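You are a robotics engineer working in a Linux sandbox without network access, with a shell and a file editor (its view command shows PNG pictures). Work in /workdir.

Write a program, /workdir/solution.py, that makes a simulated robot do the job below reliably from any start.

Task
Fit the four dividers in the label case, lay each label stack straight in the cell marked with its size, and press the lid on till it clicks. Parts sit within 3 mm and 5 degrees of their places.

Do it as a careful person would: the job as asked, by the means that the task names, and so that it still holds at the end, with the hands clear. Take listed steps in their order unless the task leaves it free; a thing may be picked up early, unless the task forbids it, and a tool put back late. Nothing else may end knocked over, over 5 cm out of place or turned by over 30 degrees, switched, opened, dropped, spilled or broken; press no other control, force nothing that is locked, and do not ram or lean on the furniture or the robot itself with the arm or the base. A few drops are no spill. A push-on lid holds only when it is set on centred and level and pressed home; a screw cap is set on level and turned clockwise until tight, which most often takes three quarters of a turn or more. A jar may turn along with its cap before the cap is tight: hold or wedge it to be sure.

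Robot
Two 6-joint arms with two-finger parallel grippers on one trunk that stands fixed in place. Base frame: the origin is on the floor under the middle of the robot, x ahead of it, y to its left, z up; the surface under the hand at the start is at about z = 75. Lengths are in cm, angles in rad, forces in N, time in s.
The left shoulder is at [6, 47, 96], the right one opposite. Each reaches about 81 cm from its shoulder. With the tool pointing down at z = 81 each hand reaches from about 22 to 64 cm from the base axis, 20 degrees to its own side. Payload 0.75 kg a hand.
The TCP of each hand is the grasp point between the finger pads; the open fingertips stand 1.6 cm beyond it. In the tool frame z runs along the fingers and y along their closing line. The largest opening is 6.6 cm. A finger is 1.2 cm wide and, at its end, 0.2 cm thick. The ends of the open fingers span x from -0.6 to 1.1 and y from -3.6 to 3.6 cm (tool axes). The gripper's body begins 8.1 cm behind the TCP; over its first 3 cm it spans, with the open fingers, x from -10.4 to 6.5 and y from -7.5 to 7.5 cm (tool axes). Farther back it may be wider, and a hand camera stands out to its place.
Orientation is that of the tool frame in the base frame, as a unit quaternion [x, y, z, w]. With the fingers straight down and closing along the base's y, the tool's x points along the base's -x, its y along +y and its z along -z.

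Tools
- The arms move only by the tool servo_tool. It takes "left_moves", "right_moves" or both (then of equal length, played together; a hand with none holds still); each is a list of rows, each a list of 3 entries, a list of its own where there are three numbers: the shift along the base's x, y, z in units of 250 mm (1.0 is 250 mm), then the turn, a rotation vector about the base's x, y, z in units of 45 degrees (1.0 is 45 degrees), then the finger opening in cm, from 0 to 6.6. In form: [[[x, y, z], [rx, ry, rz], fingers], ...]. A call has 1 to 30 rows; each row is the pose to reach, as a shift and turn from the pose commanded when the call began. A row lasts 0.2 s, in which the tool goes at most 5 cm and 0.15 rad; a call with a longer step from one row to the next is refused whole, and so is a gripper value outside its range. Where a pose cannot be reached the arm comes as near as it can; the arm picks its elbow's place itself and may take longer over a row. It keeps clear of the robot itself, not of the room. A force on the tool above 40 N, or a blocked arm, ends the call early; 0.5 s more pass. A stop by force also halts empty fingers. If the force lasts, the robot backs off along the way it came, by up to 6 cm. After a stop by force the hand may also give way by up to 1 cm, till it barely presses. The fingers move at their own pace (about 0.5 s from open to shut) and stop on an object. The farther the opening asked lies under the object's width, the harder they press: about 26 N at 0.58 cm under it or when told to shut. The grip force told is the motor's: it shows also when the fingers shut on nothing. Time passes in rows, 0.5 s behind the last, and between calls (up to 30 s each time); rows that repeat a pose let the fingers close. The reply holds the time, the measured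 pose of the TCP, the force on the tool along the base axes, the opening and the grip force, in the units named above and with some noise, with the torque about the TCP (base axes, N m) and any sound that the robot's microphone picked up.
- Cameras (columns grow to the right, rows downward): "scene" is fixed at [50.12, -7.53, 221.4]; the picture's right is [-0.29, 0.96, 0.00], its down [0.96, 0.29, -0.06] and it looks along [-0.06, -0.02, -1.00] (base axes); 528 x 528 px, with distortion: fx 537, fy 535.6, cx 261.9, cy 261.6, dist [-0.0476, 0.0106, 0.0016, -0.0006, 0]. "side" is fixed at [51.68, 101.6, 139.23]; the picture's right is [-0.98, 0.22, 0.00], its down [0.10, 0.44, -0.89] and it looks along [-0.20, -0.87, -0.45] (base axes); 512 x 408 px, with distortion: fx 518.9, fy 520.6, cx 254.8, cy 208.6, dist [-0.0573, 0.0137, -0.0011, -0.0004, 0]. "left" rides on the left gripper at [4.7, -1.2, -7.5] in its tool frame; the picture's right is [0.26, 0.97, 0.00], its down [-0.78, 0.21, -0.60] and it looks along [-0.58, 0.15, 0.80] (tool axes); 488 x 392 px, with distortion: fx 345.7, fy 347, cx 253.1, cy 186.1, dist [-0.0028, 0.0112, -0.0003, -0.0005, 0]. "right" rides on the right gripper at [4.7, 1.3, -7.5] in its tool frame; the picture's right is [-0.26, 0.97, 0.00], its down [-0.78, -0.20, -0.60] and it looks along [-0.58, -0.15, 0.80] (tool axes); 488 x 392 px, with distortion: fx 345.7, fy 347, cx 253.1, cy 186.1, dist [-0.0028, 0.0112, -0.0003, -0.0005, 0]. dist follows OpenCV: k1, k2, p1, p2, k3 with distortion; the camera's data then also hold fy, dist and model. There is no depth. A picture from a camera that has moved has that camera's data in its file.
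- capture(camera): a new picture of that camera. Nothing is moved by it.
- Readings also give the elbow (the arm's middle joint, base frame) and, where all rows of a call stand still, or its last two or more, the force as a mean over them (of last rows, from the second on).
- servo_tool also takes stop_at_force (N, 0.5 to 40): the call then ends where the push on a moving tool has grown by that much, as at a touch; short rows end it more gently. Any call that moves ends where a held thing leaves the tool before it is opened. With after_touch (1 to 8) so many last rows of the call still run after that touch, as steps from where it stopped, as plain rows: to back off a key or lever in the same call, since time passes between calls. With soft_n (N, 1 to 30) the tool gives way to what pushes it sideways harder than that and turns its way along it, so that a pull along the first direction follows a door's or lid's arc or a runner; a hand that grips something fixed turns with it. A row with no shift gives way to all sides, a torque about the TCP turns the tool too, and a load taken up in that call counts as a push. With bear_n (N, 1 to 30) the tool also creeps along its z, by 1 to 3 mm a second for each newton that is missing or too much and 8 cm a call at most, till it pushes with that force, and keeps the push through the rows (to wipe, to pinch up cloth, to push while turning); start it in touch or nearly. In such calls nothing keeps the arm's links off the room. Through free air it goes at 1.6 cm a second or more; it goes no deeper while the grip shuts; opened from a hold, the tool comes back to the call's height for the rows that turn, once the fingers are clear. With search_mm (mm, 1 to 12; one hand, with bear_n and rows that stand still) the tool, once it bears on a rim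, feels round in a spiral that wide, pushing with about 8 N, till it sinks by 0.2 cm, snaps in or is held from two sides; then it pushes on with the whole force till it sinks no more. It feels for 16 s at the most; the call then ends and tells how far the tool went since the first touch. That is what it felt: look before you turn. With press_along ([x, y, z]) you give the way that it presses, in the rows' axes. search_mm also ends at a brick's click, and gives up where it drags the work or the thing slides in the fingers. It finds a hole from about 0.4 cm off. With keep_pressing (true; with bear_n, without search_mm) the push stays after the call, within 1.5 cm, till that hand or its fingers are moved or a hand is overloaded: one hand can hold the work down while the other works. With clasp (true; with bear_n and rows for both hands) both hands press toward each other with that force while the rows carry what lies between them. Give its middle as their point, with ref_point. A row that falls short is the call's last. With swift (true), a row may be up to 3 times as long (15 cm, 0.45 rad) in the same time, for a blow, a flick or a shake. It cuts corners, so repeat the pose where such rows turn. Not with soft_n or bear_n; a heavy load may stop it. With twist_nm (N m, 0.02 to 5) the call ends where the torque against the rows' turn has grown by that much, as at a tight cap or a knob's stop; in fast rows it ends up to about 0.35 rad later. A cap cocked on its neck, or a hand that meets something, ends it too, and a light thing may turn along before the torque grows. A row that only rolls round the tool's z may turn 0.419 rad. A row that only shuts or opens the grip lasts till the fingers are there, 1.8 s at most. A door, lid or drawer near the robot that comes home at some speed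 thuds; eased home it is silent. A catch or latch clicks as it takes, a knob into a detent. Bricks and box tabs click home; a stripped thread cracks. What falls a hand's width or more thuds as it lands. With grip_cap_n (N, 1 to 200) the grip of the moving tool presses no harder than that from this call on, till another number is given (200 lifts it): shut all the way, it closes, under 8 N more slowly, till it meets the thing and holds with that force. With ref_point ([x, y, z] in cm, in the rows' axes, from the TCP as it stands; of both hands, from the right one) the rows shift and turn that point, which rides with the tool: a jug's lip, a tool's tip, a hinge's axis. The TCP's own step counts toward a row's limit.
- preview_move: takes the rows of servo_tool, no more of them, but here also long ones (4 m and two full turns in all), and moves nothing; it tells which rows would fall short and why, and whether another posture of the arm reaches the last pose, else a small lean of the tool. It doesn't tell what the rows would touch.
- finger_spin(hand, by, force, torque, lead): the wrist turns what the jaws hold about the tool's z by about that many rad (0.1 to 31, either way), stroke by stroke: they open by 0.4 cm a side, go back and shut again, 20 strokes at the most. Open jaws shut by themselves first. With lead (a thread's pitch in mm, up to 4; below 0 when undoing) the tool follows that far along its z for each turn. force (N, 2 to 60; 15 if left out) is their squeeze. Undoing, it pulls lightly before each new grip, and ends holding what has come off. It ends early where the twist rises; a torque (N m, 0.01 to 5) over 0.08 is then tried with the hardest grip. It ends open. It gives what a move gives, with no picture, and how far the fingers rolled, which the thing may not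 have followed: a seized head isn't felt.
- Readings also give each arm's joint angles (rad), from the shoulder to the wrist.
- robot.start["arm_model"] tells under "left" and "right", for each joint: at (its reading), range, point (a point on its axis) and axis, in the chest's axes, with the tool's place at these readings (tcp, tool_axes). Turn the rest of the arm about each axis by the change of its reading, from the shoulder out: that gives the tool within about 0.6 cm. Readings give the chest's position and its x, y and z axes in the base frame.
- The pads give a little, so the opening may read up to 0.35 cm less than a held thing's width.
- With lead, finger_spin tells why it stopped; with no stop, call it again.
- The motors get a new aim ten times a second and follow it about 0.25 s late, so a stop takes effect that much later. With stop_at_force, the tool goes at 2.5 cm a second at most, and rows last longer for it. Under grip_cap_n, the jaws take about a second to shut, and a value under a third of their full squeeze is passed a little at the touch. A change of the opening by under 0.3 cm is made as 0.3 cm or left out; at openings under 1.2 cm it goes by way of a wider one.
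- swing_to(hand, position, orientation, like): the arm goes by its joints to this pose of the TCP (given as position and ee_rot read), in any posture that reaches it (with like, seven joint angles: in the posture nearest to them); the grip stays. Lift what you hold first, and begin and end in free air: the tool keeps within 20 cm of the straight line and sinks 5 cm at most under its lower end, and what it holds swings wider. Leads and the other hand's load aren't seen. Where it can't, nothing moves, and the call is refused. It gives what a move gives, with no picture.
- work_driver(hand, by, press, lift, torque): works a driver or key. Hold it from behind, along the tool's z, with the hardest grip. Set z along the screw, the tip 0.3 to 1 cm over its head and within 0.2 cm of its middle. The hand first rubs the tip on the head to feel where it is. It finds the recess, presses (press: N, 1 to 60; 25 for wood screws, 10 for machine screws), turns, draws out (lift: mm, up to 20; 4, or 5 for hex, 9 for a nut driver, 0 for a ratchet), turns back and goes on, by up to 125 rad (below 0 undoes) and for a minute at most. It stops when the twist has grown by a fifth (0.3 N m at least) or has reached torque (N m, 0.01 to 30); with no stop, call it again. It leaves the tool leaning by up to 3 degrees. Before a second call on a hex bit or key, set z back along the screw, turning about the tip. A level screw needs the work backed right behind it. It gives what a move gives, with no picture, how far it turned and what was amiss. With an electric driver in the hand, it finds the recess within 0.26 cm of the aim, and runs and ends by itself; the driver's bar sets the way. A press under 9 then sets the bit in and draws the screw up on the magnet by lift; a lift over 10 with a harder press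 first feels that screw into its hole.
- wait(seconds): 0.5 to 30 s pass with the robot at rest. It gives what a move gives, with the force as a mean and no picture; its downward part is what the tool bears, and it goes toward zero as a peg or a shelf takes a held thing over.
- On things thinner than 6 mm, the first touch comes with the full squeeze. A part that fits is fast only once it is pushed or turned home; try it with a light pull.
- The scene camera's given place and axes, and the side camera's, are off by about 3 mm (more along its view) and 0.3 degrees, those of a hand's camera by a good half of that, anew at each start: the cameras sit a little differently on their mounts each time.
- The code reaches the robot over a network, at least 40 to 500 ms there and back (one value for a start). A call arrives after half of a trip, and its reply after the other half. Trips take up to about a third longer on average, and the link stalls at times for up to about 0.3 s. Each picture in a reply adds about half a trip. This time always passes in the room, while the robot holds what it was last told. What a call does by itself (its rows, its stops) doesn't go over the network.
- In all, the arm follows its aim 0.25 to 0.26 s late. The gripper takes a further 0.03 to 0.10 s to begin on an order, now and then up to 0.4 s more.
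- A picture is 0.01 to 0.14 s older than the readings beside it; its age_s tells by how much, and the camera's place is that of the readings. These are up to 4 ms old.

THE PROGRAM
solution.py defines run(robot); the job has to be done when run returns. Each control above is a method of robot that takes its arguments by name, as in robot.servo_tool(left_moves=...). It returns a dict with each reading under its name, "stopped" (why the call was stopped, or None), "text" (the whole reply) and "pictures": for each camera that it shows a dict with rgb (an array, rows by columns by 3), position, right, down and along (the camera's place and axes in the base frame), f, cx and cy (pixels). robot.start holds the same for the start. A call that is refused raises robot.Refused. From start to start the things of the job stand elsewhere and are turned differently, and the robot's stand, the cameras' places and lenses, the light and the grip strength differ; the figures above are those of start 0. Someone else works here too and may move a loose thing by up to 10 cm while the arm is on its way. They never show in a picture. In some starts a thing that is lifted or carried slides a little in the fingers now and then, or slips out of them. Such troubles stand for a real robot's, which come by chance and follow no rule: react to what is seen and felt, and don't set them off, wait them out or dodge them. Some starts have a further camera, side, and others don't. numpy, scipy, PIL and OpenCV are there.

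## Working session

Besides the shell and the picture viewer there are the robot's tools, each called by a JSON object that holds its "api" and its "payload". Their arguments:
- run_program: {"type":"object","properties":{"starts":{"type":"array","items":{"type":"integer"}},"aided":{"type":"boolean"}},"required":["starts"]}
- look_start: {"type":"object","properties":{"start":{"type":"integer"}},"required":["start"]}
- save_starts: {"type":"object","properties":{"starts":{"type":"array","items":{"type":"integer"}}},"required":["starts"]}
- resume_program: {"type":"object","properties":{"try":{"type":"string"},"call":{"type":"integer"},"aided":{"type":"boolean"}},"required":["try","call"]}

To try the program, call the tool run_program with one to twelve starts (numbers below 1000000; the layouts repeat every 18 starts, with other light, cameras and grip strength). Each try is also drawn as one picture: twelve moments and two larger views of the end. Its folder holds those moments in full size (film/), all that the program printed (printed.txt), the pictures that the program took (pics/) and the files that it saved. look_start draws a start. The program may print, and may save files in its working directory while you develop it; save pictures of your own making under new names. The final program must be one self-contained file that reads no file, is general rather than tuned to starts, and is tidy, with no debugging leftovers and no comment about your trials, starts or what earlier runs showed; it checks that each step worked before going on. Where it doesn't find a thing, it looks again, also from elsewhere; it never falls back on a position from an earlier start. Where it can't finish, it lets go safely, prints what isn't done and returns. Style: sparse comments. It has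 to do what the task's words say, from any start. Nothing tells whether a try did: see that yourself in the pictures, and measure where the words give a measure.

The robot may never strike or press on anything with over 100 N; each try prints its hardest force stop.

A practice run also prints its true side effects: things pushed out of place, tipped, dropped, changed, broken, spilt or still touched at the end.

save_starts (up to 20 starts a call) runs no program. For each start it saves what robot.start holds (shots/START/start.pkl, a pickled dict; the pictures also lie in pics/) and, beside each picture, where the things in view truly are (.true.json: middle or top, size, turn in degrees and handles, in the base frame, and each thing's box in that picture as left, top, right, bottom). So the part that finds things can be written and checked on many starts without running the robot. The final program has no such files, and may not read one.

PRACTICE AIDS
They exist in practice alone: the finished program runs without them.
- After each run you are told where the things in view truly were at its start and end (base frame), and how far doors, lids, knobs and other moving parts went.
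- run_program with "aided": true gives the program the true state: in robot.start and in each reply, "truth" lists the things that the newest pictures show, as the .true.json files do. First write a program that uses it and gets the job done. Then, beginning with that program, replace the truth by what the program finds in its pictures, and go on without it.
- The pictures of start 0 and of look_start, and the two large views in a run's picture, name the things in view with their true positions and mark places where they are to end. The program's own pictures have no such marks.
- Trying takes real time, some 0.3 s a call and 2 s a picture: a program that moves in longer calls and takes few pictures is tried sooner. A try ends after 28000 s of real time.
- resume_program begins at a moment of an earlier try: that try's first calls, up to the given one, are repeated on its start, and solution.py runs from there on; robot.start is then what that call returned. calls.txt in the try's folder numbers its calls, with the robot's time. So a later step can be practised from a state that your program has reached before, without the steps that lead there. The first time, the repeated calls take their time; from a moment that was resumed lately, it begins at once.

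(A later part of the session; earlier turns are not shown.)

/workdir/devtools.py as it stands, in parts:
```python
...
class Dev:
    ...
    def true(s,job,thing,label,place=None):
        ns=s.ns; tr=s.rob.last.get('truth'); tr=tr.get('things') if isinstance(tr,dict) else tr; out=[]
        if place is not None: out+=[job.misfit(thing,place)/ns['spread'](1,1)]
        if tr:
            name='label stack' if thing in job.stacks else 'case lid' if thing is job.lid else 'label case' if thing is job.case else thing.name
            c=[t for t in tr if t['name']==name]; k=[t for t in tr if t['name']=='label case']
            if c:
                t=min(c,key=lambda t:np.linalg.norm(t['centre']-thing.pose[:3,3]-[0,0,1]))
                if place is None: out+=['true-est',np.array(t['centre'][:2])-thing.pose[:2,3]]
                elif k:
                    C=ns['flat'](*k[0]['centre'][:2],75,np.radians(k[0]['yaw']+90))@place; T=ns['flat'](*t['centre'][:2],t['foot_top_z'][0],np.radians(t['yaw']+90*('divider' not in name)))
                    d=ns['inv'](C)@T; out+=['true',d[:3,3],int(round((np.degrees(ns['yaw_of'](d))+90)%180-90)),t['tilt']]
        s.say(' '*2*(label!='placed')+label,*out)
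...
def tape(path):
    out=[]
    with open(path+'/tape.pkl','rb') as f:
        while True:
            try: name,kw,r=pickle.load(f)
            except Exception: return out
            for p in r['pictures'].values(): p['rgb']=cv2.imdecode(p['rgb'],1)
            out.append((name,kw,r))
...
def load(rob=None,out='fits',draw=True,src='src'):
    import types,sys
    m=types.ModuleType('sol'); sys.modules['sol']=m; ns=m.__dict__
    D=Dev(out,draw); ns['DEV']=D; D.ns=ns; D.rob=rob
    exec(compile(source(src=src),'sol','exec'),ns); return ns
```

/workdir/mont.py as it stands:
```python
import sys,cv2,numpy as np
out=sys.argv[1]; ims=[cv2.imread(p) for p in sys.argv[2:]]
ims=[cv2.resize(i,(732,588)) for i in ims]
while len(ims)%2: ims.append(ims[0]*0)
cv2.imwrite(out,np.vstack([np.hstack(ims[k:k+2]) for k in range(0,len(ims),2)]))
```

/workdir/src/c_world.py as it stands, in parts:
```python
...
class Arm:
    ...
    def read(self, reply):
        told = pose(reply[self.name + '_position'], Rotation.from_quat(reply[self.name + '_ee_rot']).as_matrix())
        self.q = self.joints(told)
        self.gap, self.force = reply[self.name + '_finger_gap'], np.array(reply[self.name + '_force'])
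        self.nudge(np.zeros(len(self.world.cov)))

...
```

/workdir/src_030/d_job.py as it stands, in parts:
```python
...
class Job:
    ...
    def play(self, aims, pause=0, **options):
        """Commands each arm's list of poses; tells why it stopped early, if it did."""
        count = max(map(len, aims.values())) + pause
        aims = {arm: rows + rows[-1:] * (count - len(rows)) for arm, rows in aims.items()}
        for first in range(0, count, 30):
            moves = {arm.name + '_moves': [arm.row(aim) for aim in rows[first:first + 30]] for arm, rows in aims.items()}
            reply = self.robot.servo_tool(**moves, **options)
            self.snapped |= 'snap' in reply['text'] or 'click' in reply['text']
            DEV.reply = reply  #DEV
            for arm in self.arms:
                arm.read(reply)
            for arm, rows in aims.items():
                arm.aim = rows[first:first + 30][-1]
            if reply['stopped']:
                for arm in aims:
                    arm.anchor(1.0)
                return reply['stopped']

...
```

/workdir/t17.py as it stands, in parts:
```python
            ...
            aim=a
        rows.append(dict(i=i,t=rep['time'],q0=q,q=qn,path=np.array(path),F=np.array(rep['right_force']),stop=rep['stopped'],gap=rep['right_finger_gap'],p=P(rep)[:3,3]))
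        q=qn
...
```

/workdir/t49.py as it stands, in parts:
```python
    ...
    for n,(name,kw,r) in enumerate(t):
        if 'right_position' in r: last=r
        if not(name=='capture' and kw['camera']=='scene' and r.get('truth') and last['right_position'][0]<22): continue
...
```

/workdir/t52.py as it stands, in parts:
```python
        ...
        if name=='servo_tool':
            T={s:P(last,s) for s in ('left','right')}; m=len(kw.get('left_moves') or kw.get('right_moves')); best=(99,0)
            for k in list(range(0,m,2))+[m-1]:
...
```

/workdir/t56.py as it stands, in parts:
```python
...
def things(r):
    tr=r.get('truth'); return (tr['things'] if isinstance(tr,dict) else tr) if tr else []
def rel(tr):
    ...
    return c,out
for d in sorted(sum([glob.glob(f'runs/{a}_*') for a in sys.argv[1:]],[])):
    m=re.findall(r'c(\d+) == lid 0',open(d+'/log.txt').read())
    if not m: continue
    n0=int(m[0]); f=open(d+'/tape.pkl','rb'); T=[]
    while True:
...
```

```bash
cd /workdir && export OMP_NUM_THREADS=1; cat > t57.py <<'EOF'
import devtools,glob,re,sys,pickle,numpy as np
exec(open('t56.py').read().split('for d in sorted')[0])
for d in sys.argv[1:]:
    d=glob.glob('runs/'+d)[0]; print(d)
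    n0=int(re.findall(r'c(\d+) == lid 0',open(d+'/log.txt').read())[-1]); f=open(d+'/tape.pkl','rb'); n=-1; ref=None
    while True:
        try: name,kw,r=pickle.load(f)
        except Exception: break
        n+=1
        if n<n0+12 or name!='servo_tool': continue
        tr=things(r); x=rel(tr); lid=[t for t in tr if t['name']=='case lid']
        if not x or not lid: continue
        ms=np.mean(list(x[1].values()),0) if x[1] else 0
        print('  ',n,'case',x[0]['centre'],x[0]['yaw'],'lid-case',np.subtract(lid[0]['centre'],x[0]['centre']),lid[0]['yaw']-x[0]['yaw'],lid[0]['tilt'],'stacks',ms,len(x[1]),'tcp',np.array(r['right_position']),'F',np.round(r['right_force']),'rows',len(kw.get('right_moves',[])),np.array(kw.get('right_moves',[[[0]*3]])[-1][0])*25,'snap' in r['text'] or 'click' in r['text'])
EOF
python t57.py 028_start3000 028_start3003 029_start3008 029_start3011 030_start3019 030_start3018 | cut -c1-230
```

```text
runs/028_start3000
   439 case [40.6, -11.3, 76.5] -90.0 lid-case [0.  0.1 3.6] -1.0 0 stacks [-0.  0.] 9 tcp [ 40.54 -10.75  80.9 ] F [1. 0. 1.] rows 2 [-0.46  0.38 -1.6 ] False
   440 case [40.6, -11.3, 76.5] -90.0 lid-case [0.  0.  3.4] 0.0 0 stacks [-0.  0.] 9 tcp [ 40.54 -10.89  80.69] F [-5. -4. -0.] rows 2 [ 0.48 -0.05  0.24] False
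   442 case [40.6, -11.3, 76.5] -90.0 lid-case [ 0.1 -0.2  3.2] 0.0 0 stacks [-0.  0.] 9 tcp [ 40.61 -11.08  80.53] F [ 5.  5. -3.] rows 2 [ 0.07 -0.03  0.95] False
   443 case [40.6, -11.3, 76.5] -90.0 lid-case [-0.1  0.   3.3] -1.0 0 stacks [-0.  0.] 9 tcp [ 40.49 -10.89  80.58] F [-0. -2. -2.] rows 2 [-0.14  0.36 -0.24] False
   444 case [40.6, -11.3, 76.5] -90.0 lid-case [ 0.1 -0.2  3.3] -1.0 0 stacks [-0.  0.] 9 tcp [ 40.6  -11.06  80.62] F [-3. -5.  0.] rows 2 [ 0.1  -0.44 -0.75] False
   445 case [40.7, -11.4, 76.5] -90.0 lid-case [0.  0.  2.7] -1.0 0 stacks [-0.08  0.01] 9 tcp [ 40.63 -11.03  79.99] F [1. 0. 1.] rows 4 [-0.36 -0.14 -1.14] False
   446 case [40.7, -11.4, 76.5] -90.0 lid-case [0.  0.  2.7] -1.0 0 stacks [-0.08  0.01] 9 tcp [ 40.63 -11.    79.96] F [ 3.  2. 10.] rows 2 [-0.22 -0.24 -0.56] False
   447 case [40.7, -11.4, 76.5] -90.0 lid-case [0.  0.  2.6] -1.0 0 stacks [-0.08  0.02] 9 tcp [ 40.63 -10.99  79.96] F [ 1.  1. 14.] rows 2 [-0.22 -0.24 -0.55] False
   448 case [40.7, -11.4, 76.5] -90.0 lid-case [0.  0.  2.6] -1.0 0 stacks [-0.08  0.02] 9 tcp [ 40.64 -10.97  79.94] F [ 2.  3. 20.] rows 2 [-0.23 -0.25 -0.55] False
   449 case [40.7, -11.4, 76.5] -90.0 lid-case [0.  0.  2.6] -1.0 0 stacks [-0.08  0.02] 9 tcp [ 40.63 -10.97  79.94] F [ 2.  2. 23.] rows 2 [-0.23 -0.25 -0.54] False
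   450 case [40.7, -11.4, 76.5] -90.0 lid-case [0.  0.  2.5] -1.0 0 stacks [-0.08  0.01] 9 tcp [ 40.59 -10.95  79.83] F [ 3.  3. 28.] rows 2 [-0.24 -0.26 -0.54] True
   451 case [40.7, -11.4, 76.5] -90.0 lid-case [0.  0.  2.5] -1.0 0 stacks [-0.08  0.01] 9 tcp [ 40.6  -10.97  79.85] F [-1. -0.  7.] rows 1 [1.18 1.26 2.76] False
   452 case [41.6, -11.3, 76.5] -90.0 lid-case [0.  0.  2.5] 0.0 0 stacks [-0.14  0.02] 9 tcp [ 40.47 -10.84  79.84] F [0. 1. 7.] rows 2 [0. 0. 0.] False
   453 case [41.6, -11.3, 76.5] -90.0 lid-case [0.  0.  2.5] 0.0 0 stacks [-0.16  0.02] 9 tcp [ 40.64 -10.79  82.84] F [ 0.  1. -3.] rows 5 [0.46 0.61 4.76] False
   454 case [41.6, -11.3, 76.5] -90.0 lid-case [0.  0.  2.5] 0.0 0 stacks [-0.16  0.02] 9 tcp [ 13.44 -21.68 100.76] F [ 1.  3. -0.] rows 30 [-27.92 -11.49  16.13] False
   455 case [41.6, -11.3, 76.5] -90.0 lid-case [0.  0.  2.5] 0.0 0 stacks [-0.16  0.02] 9 tcp [ 13.43 -21.71 100.74] F [-0.  4.  1.] rows 5 [0. 0. 0.] False
runs/028_start3003
   368 case [33.7, -0.8, 76.5] -92.0 lid-case [ 0.1 -0.1  3.5] 0.0 0 stacks [-0.06 -0.06] 9 tcp [33.66 -0.77 80.54] F [1. 1. 2.] rows 1 [-0.46  0.19 -1.55] False
   370 case [33.7, -0.8, 76.5] -92.0 lid-case [ 0.  -0.2  3.2] 0.0 0 stacks [-0.06 -0.06] 9 tcp [33.55 -0.9  80.18] F [ 2.  4. -0.] rows 2 [0.12 0.05 0.5 ] False
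   371 case [33.7, -0.9, 76.5] -92.0 lid-case [ 0.  -0.1  2.7] 0.0 0 stacks [-0.04 -0.05] 9 tcp [33.58 -0.89 79.66] F [-2. -4.  3.] rows 3 [ 0.15 -0.13 -1.21] False
   372 case [33.7, -0.9, 76.5] -92.0 lid-case [0.  0.  2.7] 0.0 0 stacks [-0.03 -0.05] 9 tcp [33.61 -0.85 79.65] F [-2. -2.  9.] rows 2 [-0.17 -0.29 -0.64] False
   373 case [33.7, -0.9, 76.5] -92.0 lid-case [0.  0.  2.6] 0.0 0 stacks [-0.03 -0.05] 9 tcp [33.63 -0.84 79.64] F [ 2.  3. 16.] rows 2 [-0.17 -0.3  -0.64] False
   374 case [33.7, -0.9, 76.5] -92.0 lid-case [0.  0.  2.6] 0.0 0 stacks [-0.02 -0.03] 9 tcp [33.63 -0.85 79.64] F [ 0.  1. 18.] rows 2 [-0.17 -0.3  -0.63] False
   375 case [33.7, -0.9, 76.5] -92.0 lid-case [0.  0.  2.6] 0.0 0 stacks [-0.03 -0.05] 9 tcp [33.62 -0.88 79.63] F [ 1.  1. 22.] rows 2 [-0.18 -0.31 -0.63] False
   376 case [33.7, -0.9, 76.5] -92.0 lid-case [0.  0.  2.6] 0.0 0 stacks [-0.03 -0.05] 9 tcp [33.62 -0.89 79.62] F [ 1.  0. 24.] rows 2 [-0.18 -0.32 -0.62] False
   377 case [33.7, -0.9, 76.5] -92.0 lid-case [0.  0.  2.5] 0.0 0 stacks [-0.06 -0.06] 9 tcp [33.6  -0.86 79.52] F [ 2.  4. 31.] rows 2 [-0.18 -0.32 -0.62] True
   378 case [33.7, -0.9, 76.5] -92.0 lid-case [0.  0.  2.5] 0.0 0 stacks [-0.06 -0.06] 9 tcp [33.59 -0.84 79.53] F [-1. -1.  6.] rows 1 [1.06 1.85 3.75] False
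   379 case [34.5, -0.8, 76.5] -91.0 lid-case [0.  0.  2.5] 0.0 0 stacks [-0.07 -0.02] 9 tcp [33.35 -0.71 79.56] F [0. 1. 4.] rows 2 [0. 0. 0.] False
   380 case [34.5, -0.8, 76.5] -91.0 lid-case [0.  0.  2.5] 0.0 0 stacks [-0.07 -0.02] 9 tcp [33.46 -0.7  82.48] F [-0. -1. -3.] rows 5 [0.05 0.65 4.78] False
   381 case [34.5, -0.8, 76.5] -91.0 lid-case [0.  0.  2.5] 0.0 0 stacks [-0.07 -0.02] 9 tcp [ 12.8  -21.36 100.76] F [1. 3. 1.] rows 30 [-21.21 -21.43  16.18] False
   382 case [34.5, -0.8, 76.5] -91.0 lid-case [0.  0.  2.5] 0.0 0 stacks [-0.07 -0.02] 9 tcp [ 12.8  -21.38 100.75] F [0. 3. 2.] rows 6 [0. 0. 0.] False
runs/029_start3008
   421 case [38.3, -11.2, 76.5] -93.0 lid-case [ 0.  -0.1  3.4] 0.0 1 stacks [-0.03 -0.  ] 9 tcp [ 38.25 -11.71  80.94] F [1. 0. 0.] rows 1 [-0.25  0.21 -1.52] False
   422 case [38.3, -11.2, 76.5] -93.0 lid-case [0.  0.1 3.4] 0.0 0 stacks [-0.03 -0.  ] 9 tcp [ 38.24 -11.55  80.96] F [ 4.  4. -3.] rows 2 [0.23 0.38 1.37] False
   423 case [38.3, -11.2, 76.5] -93.0 lid-case [0.1 0.  3.4] 0.0 0 stacks [-0.03 -0.  ] 9 tcp [ 38.37 -11.68  80.91] F [ 4.  5. -3.] rows 1 [ 0.2  -0.26  0.02] False
   424 case [38.3, -11.2, 76.5] -93.0 lid-case [ 0.1 -0.1  3.5] 0.0 0 stacks [-0.03 -0.  ] 9 tcp [ 38.26 -11.74  81.02] F [ 1.  1. -4.] rows 1 [-0.19  0.23  0.2 ] False
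   426 case [38.3, -11.2, 76.5] -93.0 lid-case [0.  0.  2.7] 0.0 0 stacks [-0.03 -0.  ] 9 tcp [ 38.21 -11.63  80.22] F [1. 0. 2.] rows 4 [-0.46 -0.38 -2.39] False
   427 case [38.3, -11.2, 76.5] -93.0 lid-case [0.  0.  2.7] 0.0 0 stacks [-0.03 -0.  ] 9 tcp [ 38.2  -11.64  80.2 ] F [ 0. -1.  8.] rows 2 [-0.22 -0.23 -0.52] False
   428 case [38.3, -11.2, 76.5] -93.0 lid-case [0.  0.  2.6] 0.0 0 stacks [-0.03 -0.  ] 9 tcp [ 38.2  -11.63  80.18] F [-1. -2. 13.] rows 2 [-0.22 -0.23 -0.51] False
   429 case [38.3, -11.2, 76.5] -93.0 lid-case [0.  0.  2.6] 0.0 0 stacks [-0.03 -0.  ] 9 tcp [ 38.19 -11.63  80.17] F [-0. -0. 19.] rows 2 [-0.23 -0.24 -0.51] False
   430 case [38.3, -11.2, 76.5] -93.0 lid-case [-0.1  0.   2.6] 0.0 0 stacks [-0.03 -0.  ] 9 tcp [ 38.18 -11.66  80.15] F [ 1.  1. 22.] rows 2 [-0.23 -0.24 -0.5 ] False
   431 case [38.3, -11.2, 76.5] -93.0 lid-case [-0.1  0.   2.6] 0.0 0 stacks [-0.03 -0.  ] 9 tcp [ 38.19 -11.67  80.08] F [ 5.  3. 24.] rows 2 [-0.23 -0.25 -0.5 ] False
   432 case [38.3, -11.2, 76.5] -93.0 lid-case [-0.1  0.   2.6] 0.0 0 stacks [-0.03 -0.  ] 9 tcp [ 38.18 -11.72  80.01] F [ 4.  3. 26.] rows 2 [-0.24 -0.25 -0.49] False
   433 case [38.2, -11.2, 76.5] -93.0 lid-case [0.  0.  2.5] 0.0 0 stacks [ 0.02 -0.02] 9 tcp [ 38.19 -11.71  79.92] F [ 3.  2. 31.] rows 2 [-0.24 -0.25 -0.48] True
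   434 case [38.2, -11.2, 76.5] -93.0 lid-case [0.  0.  2.5] 0.0 0 stacks [ 0.02 -0.02] 9 tcp [ 38.17 -11.71  79.96] F [-2. -3. 10.] rows 1 [1.59 1.72 3.32] False
   435 case [37.7, -11.3, 76.5] -93.0 lid-case [0.  0.  2.5] 0.0 0 stacks [-0.03  0.08] 9 tcp [ 38.37 -11.75  79.97] F [-0. -0.  6.] rows 2 [0. 0. 0.] False
   436 case [37.7, -11.3, 76.5] -93.0 lid-case [0.  0.  2.5] 0.0 0 stacks [-0.03  0.08] 9 tcp [ 38.37 -11.57  82.9 ] F [ 0. -2. -2.] rows 5 [0.67 0.55 4.72] False
   437 case [37.7, -11.3, 76.5] -93.0 lid-case [0.  0.  2.5] 0.0 0 stacks [-0.03  0.08] 9 tcp [25.64 -9.69 97.11] F [4. 5. 0.] rows 30 [-14.93   1.01  13.76] False
   438 case [37.7, -11.3, 76.5] -93.0 lid-case [0.  0.  2.5] 0.0 0 stacks [-0.03  0.08] 9 tcp [ 11.8  -14.69 100.02] F [2. 4. 0.] rows 30 [-13.73  -4.98   2.29] False
   439 case [37.7, -11.3, 76.5] -93.0 lid-case [0.  0.  2.5] 0.0 0 stacks [-0.03  0.08] 9 tcp [  4.35 -22.07 100.33] F [1. 4. 2.] rows 26 [-7.56 -7.41 -0.04] False
runs/029_start3011
   487 case [43.3, -6.0, 76.5] -93.0 lid-case [0.1 0.1 3.7] -1.0 0 stacks [0.01 0.01] 9 tcp [43.89 -7.28 80.89] F [1. 0. 2.] rows 1 [-0.17  0.46 -1.19] False
   488 case [43.3, -6.0, 76.5] -93.0 lid-case [0.1 0.1 3.5] 0.0 0 stacks [0.01 0.01] 9 tcp [43.84 -7.29 80.66] F [-2. -2.  0.] rows 1 [-0.02 -0.03 -0.01] False
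   490 case [43.3, -6.0, 76.5] -93.0 lid-case [-0.1 -0.2  3.1] 0.0 0 stacks [-0.01 -0.01] 9 tcp [43.64 -7.54 80.32] F [2. 2. 2.] rows 2 [-0.12 -0.56 -0.45] False
   491 case [43.3, -6.0, 76.5] -93.0 lid-case [ 0.2 -0.1  3.7] -1.0 0 stacks [-0.01 -0.01] 9 tcp [44.   -7.43 80.84] F [-3. -3. -1.] rows 2 [0.61 0.56 1.62] False
   492 case [43.3, -6.0, 76.5] -93.0 lid-case [ 0.  -0.1  3.2] -1.0 0 stacks [-0.01 -0.01] 9 tcp [43.75 -7.53 80.32] F [ 6.  7. -2.] rows 2 [-0.46  0.12 -0.14] False
   493 case [43.2, -6.1, 76.5] -94.0 lid-case [0.  0.  2.7] 0.0 0 stacks [-0.04 -0.04] 9 tcp [43.68 -7.5  79.84] F [-3. -3.  6.] rows 3 [-0.21 -0.26 -2.13] False
   494 case [43.2, -6.1, 76.5] -94.0 lid-case [0.  0.1 2.6] 0.0 0 stacks [-0. -0.] 9 tcp [43.73 -7.47 79.82] F [ 1.  1. 15.] rows 2 [-0.22 -0.24 -0.68] False
   495 case [43.2, -6.1, 76.5] -94.0 lid-case [0.  0.1 2.6] 0.0 0 stacks [-0. -0.] 9 tcp [43.73 -7.45 79.84] F [-2. -2. 17.] rows 2 [-0.23 -0.25 -0.68] False
   496 case [43.2, -6.1, 76.5] -94.0 lid-case [0.  0.  2.5] 0.0 0 stacks [0.01 0.02] 9 tcp [43.71 -7.51 79.73] F [ 0. -1. 23.] rows 2 [-0.24 -0.26 -0.67] True
   497 case [43.2, -6.1, 76.5] -94.0 lid-case [0.  0.  2.5] 0.0 0 stacks [0.01 0.02] 9 tcp [43.7  -7.46 79.71] F [-5. -4.  9.] rows 1 [0.6  0.67 2.01] False
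   498 case [44.1, -5.9, 76.5] -93.0 lid-case [0.  0.  2.5] 0.0 0 stacks [-0.06 -0.06] 9 tcp [43.52 -7.27 79.74] F [-2. -2.  5.] rows 2 [0. 0. 0.] False
   499 case [44.1, -5.9, 76.5] -93.0 lid-case [0.  0.  2.5] 0.0 0 stacks [-0.06 -0.06] 9 tcp [43.65 -7.12 82.43] F [ 0.  2. -1.] rows 5 [0.24 0.69 4.85] False
   500 case [44.1, -5.9, 76.5] -93.0 lid-case [0.  0.  2.5] 0.0 0 stacks [-0.06 -0.06] 9 tcp [27.39 -5.72 99.09] F [3. 6. 1.] rows 30 [-16.85   0.81  15.7 ] False
   501 case [44.1, -5.9, 76.5] -93.0 lid-case [0.  0.  2.5] 0.0 0 stacks [-0.06 -0.06] 9 tcp [ 11.8  -13.01 102.3 ] F [0. 5. 1.] rows 30 [-15.43  -7.32   2.43] False
   502 case [44.1, -5.9, 76.5] -93.0 lid-case [0.  0.  2.5] 0.0 0 stacks [-0.06 -0.06] 9 tcp [  4.38 -23.48 101.  ] F [-0.  3.  2.] rows 26 [ -7.46 -10.39  -1.78] False
runs/030_start3019
   420 case [40.2, -6.4, 76.5] -97.0 lid-case [ 0.1 -0.2  4.9] -1.0 0 stacks [-0.06 -0.03] 9 tcp [40.37 -7.05 82.17] F [1. 1. 1.] rows 7 [ 0.   -0.1  -1.65] False
   422 case [40.2, -6.4, 76.5] -97.0 lid-case [0.  0.  3.5] -1.0 0 stacks [-0.06 -0.03] 9 tcp [40.28 -6.86 80.8 ] F [-2. -2.  1.] rows 1 [-0.14  0.39 -1.29] False
   424 case [40.2, -6.4, 76.5] -97.0 lid-case [ 0.  -0.1  3.4] 0.0 0 stacks [-0.06 -0.03] 9 tcp [40.27 -6.97 80.66] F [ 3.  2. -0.] rows 1 [ 0.16 -0.32  0.17] False
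   425 case [40.2, -6.5, 76.5] -97.0 lid-case [-0.1  0.   2.7] 0.0 0 stacks [-0.07 -0.01] 9 tcp [40.27 -6.96 79.93] F [2. 1. 7.] rows 3 [-0.12 -0.13 -1.33] False
   426 case [40.2, -6.5, 76.5] -97.0 lid-case [0.  0.  2.7] 0.0 0 stacks [-0.07 -0.01] 9 tcp [40.29 -6.94 79.92] F [-0.  0. 11.] rows 2 [-0.21 -0.25 -0.62] False
   427 case [40.2, -6.5, 76.5] -97.0 lid-case [0.  0.  2.6] 0.0 0 stacks [-0.07 -0.01] 9 tcp [40.29 -6.95 79.92] F [ 2.  3. 16.] rows 2 [-0.22 -0.26 -0.62] False
   428 case [40.2, -6.5, 76.5] -97.0 lid-case [0.  0.  2.6] 0.0 0 stacks [-0.07 -0.01] 9 tcp [40.29 -6.96 79.91] F [-0.  0. 20.] rows 2 [-0.22 -0.27 -0.61] False
   429 case [40.2, -6.5, 76.5] -97.0 lid-case [0.  0.  2.6] 0.0 0 stacks [-0.07 -0.01] 9 tcp [40.29 -6.98 79.91] F [ 2.  2. 24.] rows 2 [-0.23 -0.27 -0.61] False
   430 case [40.2, -6.5, 76.5] -97.0 lid-case [0.  0.  2.5] 0.0 0 stacks [-0.07 -0.01] 9 tcp [40.28 -6.99 79.82] F [-0.  1. 26.] rows 2 [-0.23 -0.28 -0.6 ] True
   431 case [40.2, -6.5, 76.5] -97.0 lid-case [0.  0.  2.5] 0.0 0 stacks [-0.06 -0.02] 9 tcp [40.27 -6.98 79.81] F [0. 2. 9.] rows 1 [1.13 1.33 3.08] False
   432 case [39.5, -6.5, 76.5] -98.0 lid-case [0.  0.  2.5] 0.0 0 stacks [ 0.02 -0.01] 9 tcp [40.45 -7.07 79.76] F [2. 3. 8.] rows 2 [0. 0. 0.] False
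   433 case [39.5, -6.5, 76.5] -98.0 lid-case [0.  0.  2.5] 0.0 0 stacks [ 0.02 -0.01] 9 tcp [40.51 -6.99 82.62] F [ 1.  0. -3.] rows 5 [0.63 0.48 4.78] False
   434 case [39.5, -6.5, 76.5] -98.0 lid-case [0.  0.  2.5] 0.0 0 stacks [ 0.02 -0.01] 9 tcp [40.63 -6.89 82.94] F [ 2.  2. -3.] rows 0 [0 0 0] False
   435 case [39.5, -6.5, 76.5] -98.0 lid-case [0.  0.  2.5] 0.0 0 stacks [ 0.02 -0.01] 9 tcp [40.64 -6.87 82.98] F [ 1.  1. -2.] rows 0 [0 0 0] False
   436 case [39.5, -6.5, 76.5] -98.0 lid-case [0.  0.  2.5] 0.0 0 stacks [ 0.02 -0.01] 9 tcp [  4.09 -21.97 100.98] F [0. 4. 2.] rows 17 [-37.08 -15.57  16.24] False
runs/030_start3018
   438 case [40.5, -11.7, 76.5] -89.0 lid-case [ 0.2 -0.2  4.9] -1.0 0 stacks [-0.09 -0.03] 9 tcp [ 40.67 -11.59  82.36] F [0. 1. 1.] rows 7 [-0.1  -0.07 -2.  ] False
   440 case [40.5, -11.7, 76.5] -89.0 lid-case [0.  0.  3.5] 0.0 0 stacks [-0.09 -0.03] 9 tcp [ 40.42 -11.41  80.87] F [0. 1. 1.] rows 1 [-0.36  0.21 -1.5 ] False
   442 case [40.5, -11.7, 76.5] -89.0 lid-case [ 0.  -0.3  3.1] 0.0 0 stacks [-0.09 -0.03] 9 tcp [ 40.45 -11.72  80.6 ] F [ 5.  6. -2.] rows 2 [ 0.45 -0.08  1.2 ] False
   443 case [40.5, -11.7, 76.5] -89.0 lid-case [ 0.  -0.3  2.9] 0.0 2 stacks [-0.03 -0.03] 9 tcp [ 40.47 -11.69  80.27] F [-0. -1.  6.] rows 4 [-0.48 -0.15 -2.11] False
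   444 case [40.5, -12.0, 76.5] -89.0 lid-case [0.  0.  2.6] 0.0 0 stacks [0.   0.16] 9 tcp [ 40.4  -11.64  80.05] F [-1.  0. 12.] rows 2 [-0.22 -0.24 -0.55] False
   445 case [40.5, -12.0, 76.5] -89.0 lid-case [0.  0.  2.6] 0.0 0 stacks [0.   0.16] 9 tcp [ 40.39 -11.64  80.04] F [ 3.  3. 16.] rows 2 [-0.22 -0.24 -0.54] False
   446 case [40.5, -12.0, 76.5] -89.0 lid-case [0.  0.  2.6] 0.0 0 stacks [0.   0.16] 9 tcp [ 40.38 -11.65  80.04] F [-0.  0. 17.] rows 2 [-0.23 -0.25 -0.53] False
   447 case [40.5, -12.0, 76.5] -89.0 lid-case [0.  0.  2.6] 0.0 0 stacks [0.   0.14] 9 tcp [ 40.38 -11.65  80.02] F [ 2.  2. 22.] rows 2 [-0.23 -0.25 -0.53] False
   448 case [40.5, -12.0, 76.5] -89.0 lid-case [0.  0.  2.5] 0.0 0 stacks [-0.03  0.11] 9 tcp [ 40.42 -11.63  79.92] F [ 2.  2. 26.] rows 2 [-0.24 -0.26 -0.52] True
   449 case [40.5, -12.0, 76.5] -89.0 lid-case [0.  0.  2.5] 0.0 0 stacks [-0.03  0.11] 9 tcp [ 40.43 -11.65  79.93] F [ 1.  2. 10.] rows 1 [1.15 1.26 2.69] False
   450 case [40.5, -12.0, 76.5] -89.0 lid-case [0.  0.  2.5] 0.0 0 stacks [-0.03  0.11] 9 tcp [ 40.35 -11.66  79.85] F [2. 1. 3.] rows 2 [0. 0. 0.] False
   451 case [40.5, -12.0, 76.5] -89.0 lid-case [0.  0.  2.5] 0.0 0 stacks [-0.03  0.11] 9 tcp [ 40.33 -11.72  82.76] F [-0. -1. -3.] rows 5 [0.51 0.48 4.66] False
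   452 case [40.5, -12.0, 76.5] -89.0 lid-case [0.  0.  2.5] 0.0 0 stacks [-0.03  0.11] 9 tcp [ 40.44 -11.6   83.04] F [ 0.  1. -2.] rows 0 [0 0 0] False
   453 case [40.5, -12.0, 76.5] -89.0 lid-case [0.  0.  2.5] 0.0 0 stacks [-0.03  0.11] 9 tcp [ 40.46 -11.59  83.09] F [ 1.  1. -3.] rows 0 [0 0 0] False
   454 case [40.5, -12.0, 76.5] -89.0 lid-case [0.  0.  2.5] 0.0 0 stacks [-0.03  0.11] 9 tcp [  4.75 -21.22 100.71] F [-0.  3.  2.] rows 16 [-36.43 -10.38  16.23] False
```

```bash
cd /workdir && export OMP_NUM_THREADS=1; cat > t58.py <<'EOF'
import devtools,glob,re,sys,pickle,numpy as np
exec(open('t56.py').read().split('for d in sorted')[0])
E=[]
for d in sorted(sum([glob.glob(f'runs/{a}_*') for a in sys.argv[1:]],[])):
    s=open(d+'/log.txt').read()
    if '== lid' not in s: continue
    s=s[s.rindex('== lid'):]
    rs=[(np.array(a.split(),float),np.array(b.split(),float)) for a,b in re.findall(r'rel \[(.*?)\] true \[(.*?)\]',s)]
    if len(rs)<3: continue
    ns=re.findall(r'l case n(\d+)',s)
    e=[a[:3]-b for a,b in rs[:3]]; E.append(e)
    print(d[5:],*e,ns,re.findall(r'snapped.*\] (\[.*\])',s))
E=np.array(E); print(E.mean(0)); print(E.std(0))
EOF
python t58.py 028 029 030; python mont.py m1.png runs/030_start3018/fits/{137,139,140,141,142,135}.jpg
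```

```text
028_start3000 [-0.1  -0.04  0.53] [0.01 0.02 0.15] [-0.03  0.08  0.17] ['221', '125', '55'] ['[ 0.06  0.03  0.13  0.22 -0.09 -0.06]']
028_start3001 [ 0.   -0.21  0.31] [-0.03  0.01  0.25] [-0.04  0.05  0.11] ['197', '123', '55'] ['[-0.12 -0.06  0.1   0.21 -0.02  0.12]']
028_start3002 [-0.09 -0.17  0.41] [-0.08 -0.07  0.04] [-0.05  0.05  0.09] ['207', '122', '55'] ['[ 0.01  0.07  0.05  0.48 -0.46  0.06]']
028_start3003 [-0.05  0.04  0.37] [0.03 0.12 0.07] [-0.04  0.2   0.16] ['210', '124', '55'] ['[0.01 0.03 0.07 0.37 0.08 0.01]']
028_start3004 [-0.11 -0.12  0.3 ] [-0.05  0.06  0.07] [-0.07  0.16  0.16] ['224', '126', '85'] ['[-0.02  0.09  0.02  0.08 -0.27  0.24]']
028_start3005 [-0.02 -0.1   0.29] [-0.01  0.05  0.2 ] [-0.07  0.13  0.14] ['193', '127', '85'] ['[-0.02  0.05  0.02  0.19 -0.2   0.02]']
028_start3006 [-0.04 -0.1   0.43] [-0.04  0.1   0.16] [-0.02  0.12  0.14] ['222', '126', '55'] ['[ 0.05  0.11  0.07  0.33 -0.62 -0.  ]']
028_start3007 [-0.16 -0.11  0.49] [-0.1  -0.04  0.15] [-0.1   0.09  0.24] ['203', '123', '55'] ['[-0.05  0.03  0.09  0.33 -0.01  0.24]']
029_start3008 [-0.05 -0.06  0.36] [0.02 0.02 0.19] [-0.03  0.08  0.11] ['223', '125', '85'] ['[-0.01  0.05 -0.08  0.31 -0.08  0.15]']
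029_start3009 [-0.04 -0.08  0.53] [0.05 0.04 0.18] [0.   0.18 0.15] ['211', '124', '55'] ['[ 0.08  0.02  0.06  0.3  -0.19 -0.05]']
029_start3010 [ 0.02 -0.12  0.31] [-0.05  0.    0.13] [-0.02  0.12  0.09] ['202', '124', '55'] ['[-0.02  0.05  0.07  0.28 -0.55 -0.14]']
029_start3011 [-0.1  -0.17  0.35] [-0.05 -0.11  0.04] [-0.05  0.04  0.09] ['218', '124', '55'] ['[-0.08 -0.09  0.07 -0.02  0.09 -0.19]']
029_start3012 [-0.15  0.01  0.4 ] [-0.04 -0.01  0.06] [-0.02  0.12  0.11] ['221', '125', '85'] ['[-0.09 -0.01 -0.11  0.31 -0.02  0.29]']
029_start3013 [ 0.01 -0.05  0.39] [-0.01  0.09  0.11] [0.03 0.13 0.22] ['221', '124', '84'] ['[ 0.01  0.09  0.14  0.15 -0.32  0.23]']
029_start3015 [ 0.02 -0.17  0.16] [-0.03  0.02  0.17] [-0.    0.05  0.11] ['204', '129', '55'] ['[ 0.04  0.04  0.06  0.31 -0.16 -0.07]']
029_start3016 [-0.07 -0.06  0.25] [-0.1   0.02  0.21] [-0.03  0.12  0.12] ['210', '123', '55'] ['[-0.06  0.02  0.05  0.44 -0.36 -0.04]']
029_start3017 [-0.04 -0.03  0.43] [-0.06  0.05  0.07] [-0.06  0.15  0.07] ['203', '124', '55'] ['[-0.01  0.12  0.07  0.4  -0.41  0.17]']
030_start3013 [-0.03 -0.09  0.32] [-0.02  0.05  0.09] [0.07 0.13 0.14] ['215', '126', '85'] ['[-0.02  0.1   0.    0.1   0.23 -0.17]']
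030_start3014 [-0.06 -0.09  0.35] [-0.06  0.01  0.14] [-0.    0.1   0.24] ['221', '124', '85'] ['[-0.02  0.05  0.07  0.21 -0.36  0.16]']
030_start3018 [-0.05 -0.06  0.47] [0.04 0.11 0.18] [0.   0.23 0.14] ['221', '123', '55'] ['[ 0.04  0.05  0.13  0.61 -0.23 -0.08]']
030_start3019 [ 0.04 -0.1   0.43] [-0.02  0.01  0.18] [-0.01  0.12  0.07] ['202', '124', '55'] ['[ 0.03  0.03  0.12  0.68 -0.13  0.06]']
030_start3020 [-0.01 -0.14  0.35] [ 0.   -0.03  0.16] [-0.02  0.04  0.22] ['215', '125', '85'] ['[-0.08  0.02 -0.22 -0.07 -0.03  0.08]']
030_start3021 [-0.04 -0.04  0.42] [-0.01 -0.03  0.15] [0.03 0.08 0.09] ['202', '124', '54'] ['[ 0.04 -0.03  0.06  0.01 -0.27 -0.24]']
030_start3023 [ 0.01 -0.15  0.34] [0.03 0.02 0.26] [0.02 0.09 0.22] ['205', '125', '54'] ['[-0.09 -0.03  0.04  0.14 -0.28  0.2 ]']
030_start3024 [-0.13 -0.15  0.37] [-0.03  0.    0.13] [-0.08  0.15  0.18] ['206', '122', '71'] ['[ 0.04  0.02  0.1   0.18 -0.05  0.06]']
030_start3025 [-0.12 -0.05  0.24] [-0.06  0.11  0.05] [-0.05  0.15  0.24] ['216', '127', '55'] ['[ 0.09  0.11  0.07  0.14 -0.35  0.22]']
030_start3026 [-0.08 -0.14  0.29] [0.01 0.02 0.17] [0.02 0.09 0.17] ['202', '123', '75'] ['[-0.    0.06  0.1   0.02 -0.16  0.23]']
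030_start3027 [ 0.06 -0.04  0.43] [-0.01  0.    0.13] [0.06 0.11 0.13] ['203', '124', '55'] ['[ 0.05  0.03  0.    0.31 -0.44 -0.2 ]']
[[-0.05 -0.09  0.37]
 [-0.02  0.02  0.14]
 [-0.02  0.11  0.15]]
[[0.06 0.06 0.08]
 [0.04 0.05 0.06]
 [0.04 0.05 0.05]]
```

View /workdir/m1.png

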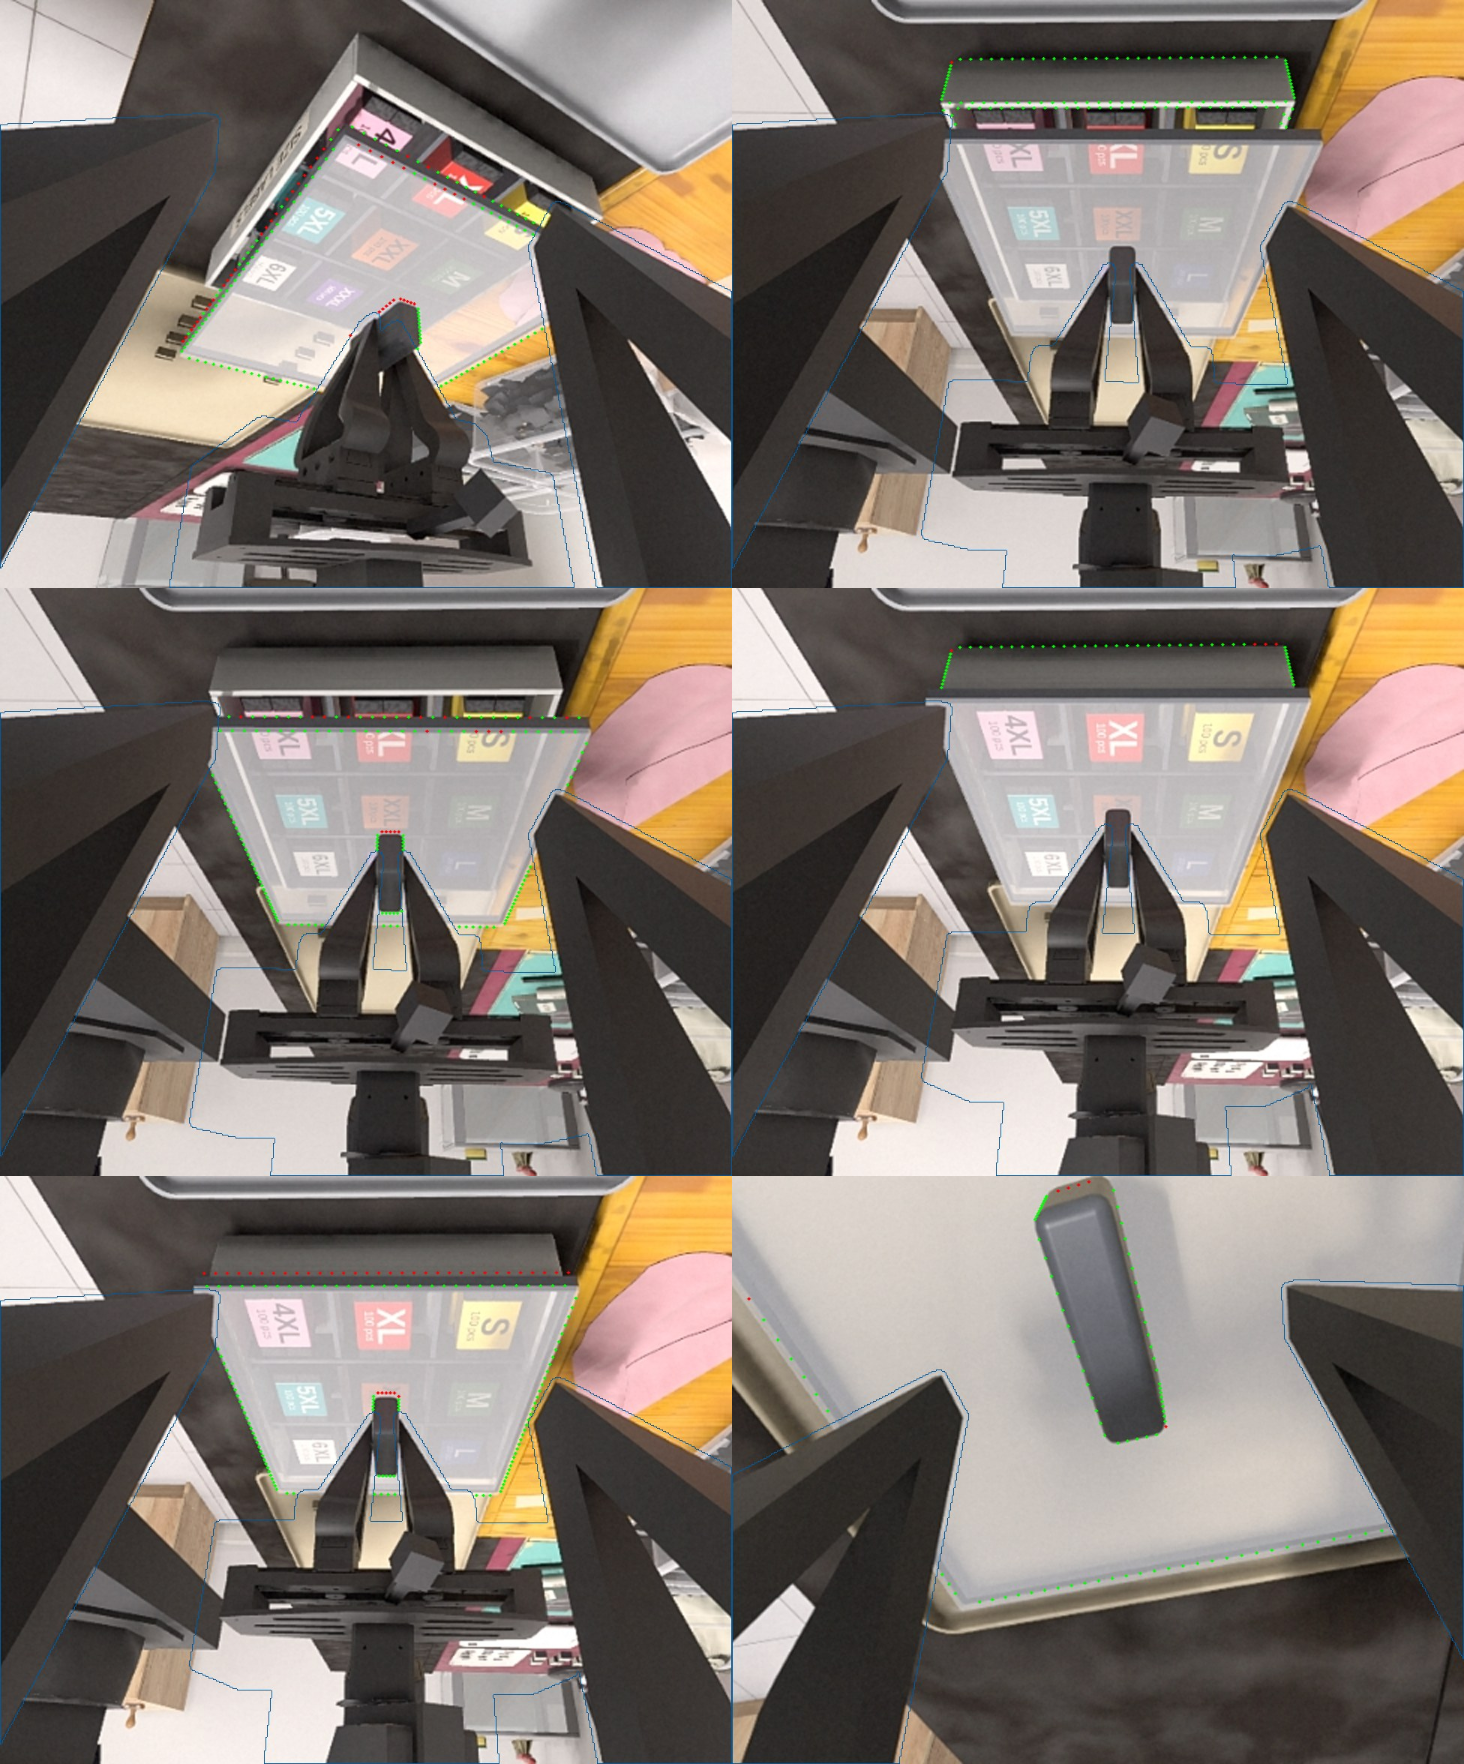

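```bash
cd /workdir && export OMP_NUM_THREADS=1; python - <<'EOF'
import devtools,cv2,numpy as np
t=devtools.tape('runs/030_start3018')
for i in (0,439,441,454):
    tr=t[i][2]['truth']; tr=tr['things'] if isinstance(tr,dict) else tr
    for x in tr:
        if x['name'] in('case lid','label case'): print(i,x)
ims=[]
for i,box in ((437,(100,10,400,280)),(439,(110,20,410,290)),(441,(110,20,410,290)),(430,(130,0,430,270))):
    p=list(t[i][2]['pictures'].values())[0]['rgb']; x0,y0,x1,y1=box
    ims.append(cv2.resize(((p[y0:y1,x0:x1,::-1]/255)**.65*255).astype(np.uint8),None,fx=3,fy=3,interpolation=cv2.INTER_CUBIC))
cv2.imwrite('m1.png',np.vstack([np.hstack(ims[:2]),np.hstack(ims[2:])]))
EOF
```

```text
0 {'name': 'label case', 'centre': [41.6, -11.7, 76.5], 'size': [18.6, 15.6, 3.0], 'yaw': -88.0, 'tilt': 0, 'foot_top_z': [75.0, 78.0]}
0 {'name': 'case lid', 'centre': [39.8, -51.3, 77.0], 'size': [19.3, 16.3, 3.3], 'yaw': -89.0, 'tilt': 0, 'foot_top_z': [75.4, 78.7]}
439 {'name': 'label case', 'centre': [40.5, -11.7, 76.5], 'size': [18.6, 15.6, 3.0], 'yaw': -89.0, 'tilt': 0, 'foot_top_z': [75.0, 78.0]}
439 {'name': 'case lid', 'centre': [40.7, -11.9, 81.4], 'size': [19.3, 16.3, 3.3], 'yaw': -90.0, 'tilt': 0, 'foot_top_z': [79.7, 83.1]}
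441 {'name': 'label case', 'centre': [40.5, -11.7, 76.5], 'size': [18.6, 15.6, 3.0], 'yaw': -89.0, 'tilt': 0, 'foot_top_z': [75.0, 78.0]}
441 {'name': 'case lid', 'centre': [40.5, -11.7, 79.9], 'size': [19.3, 16.3, 3.3], 'yaw': -89.0, 'tilt': 0, 'foot_top_z': [78.3, 81.6]}
454 {'name': 'label case', 'centre': [40.5, -12.0, 76.5], 'size': [18.6, 15.6, 3.0], 'yaw': -89.0, 'tilt': 0, 'foot_top_z': [75.0, 78.0]}
454 {'name': 'case lid', 'centre': [40.5, -12.0, 79.0], 'size': [19.3, 16.3, 3.3], 'yaw': -89.0, 'tilt': 0, 'foot_top_z': [77.4, 80.7]}
```

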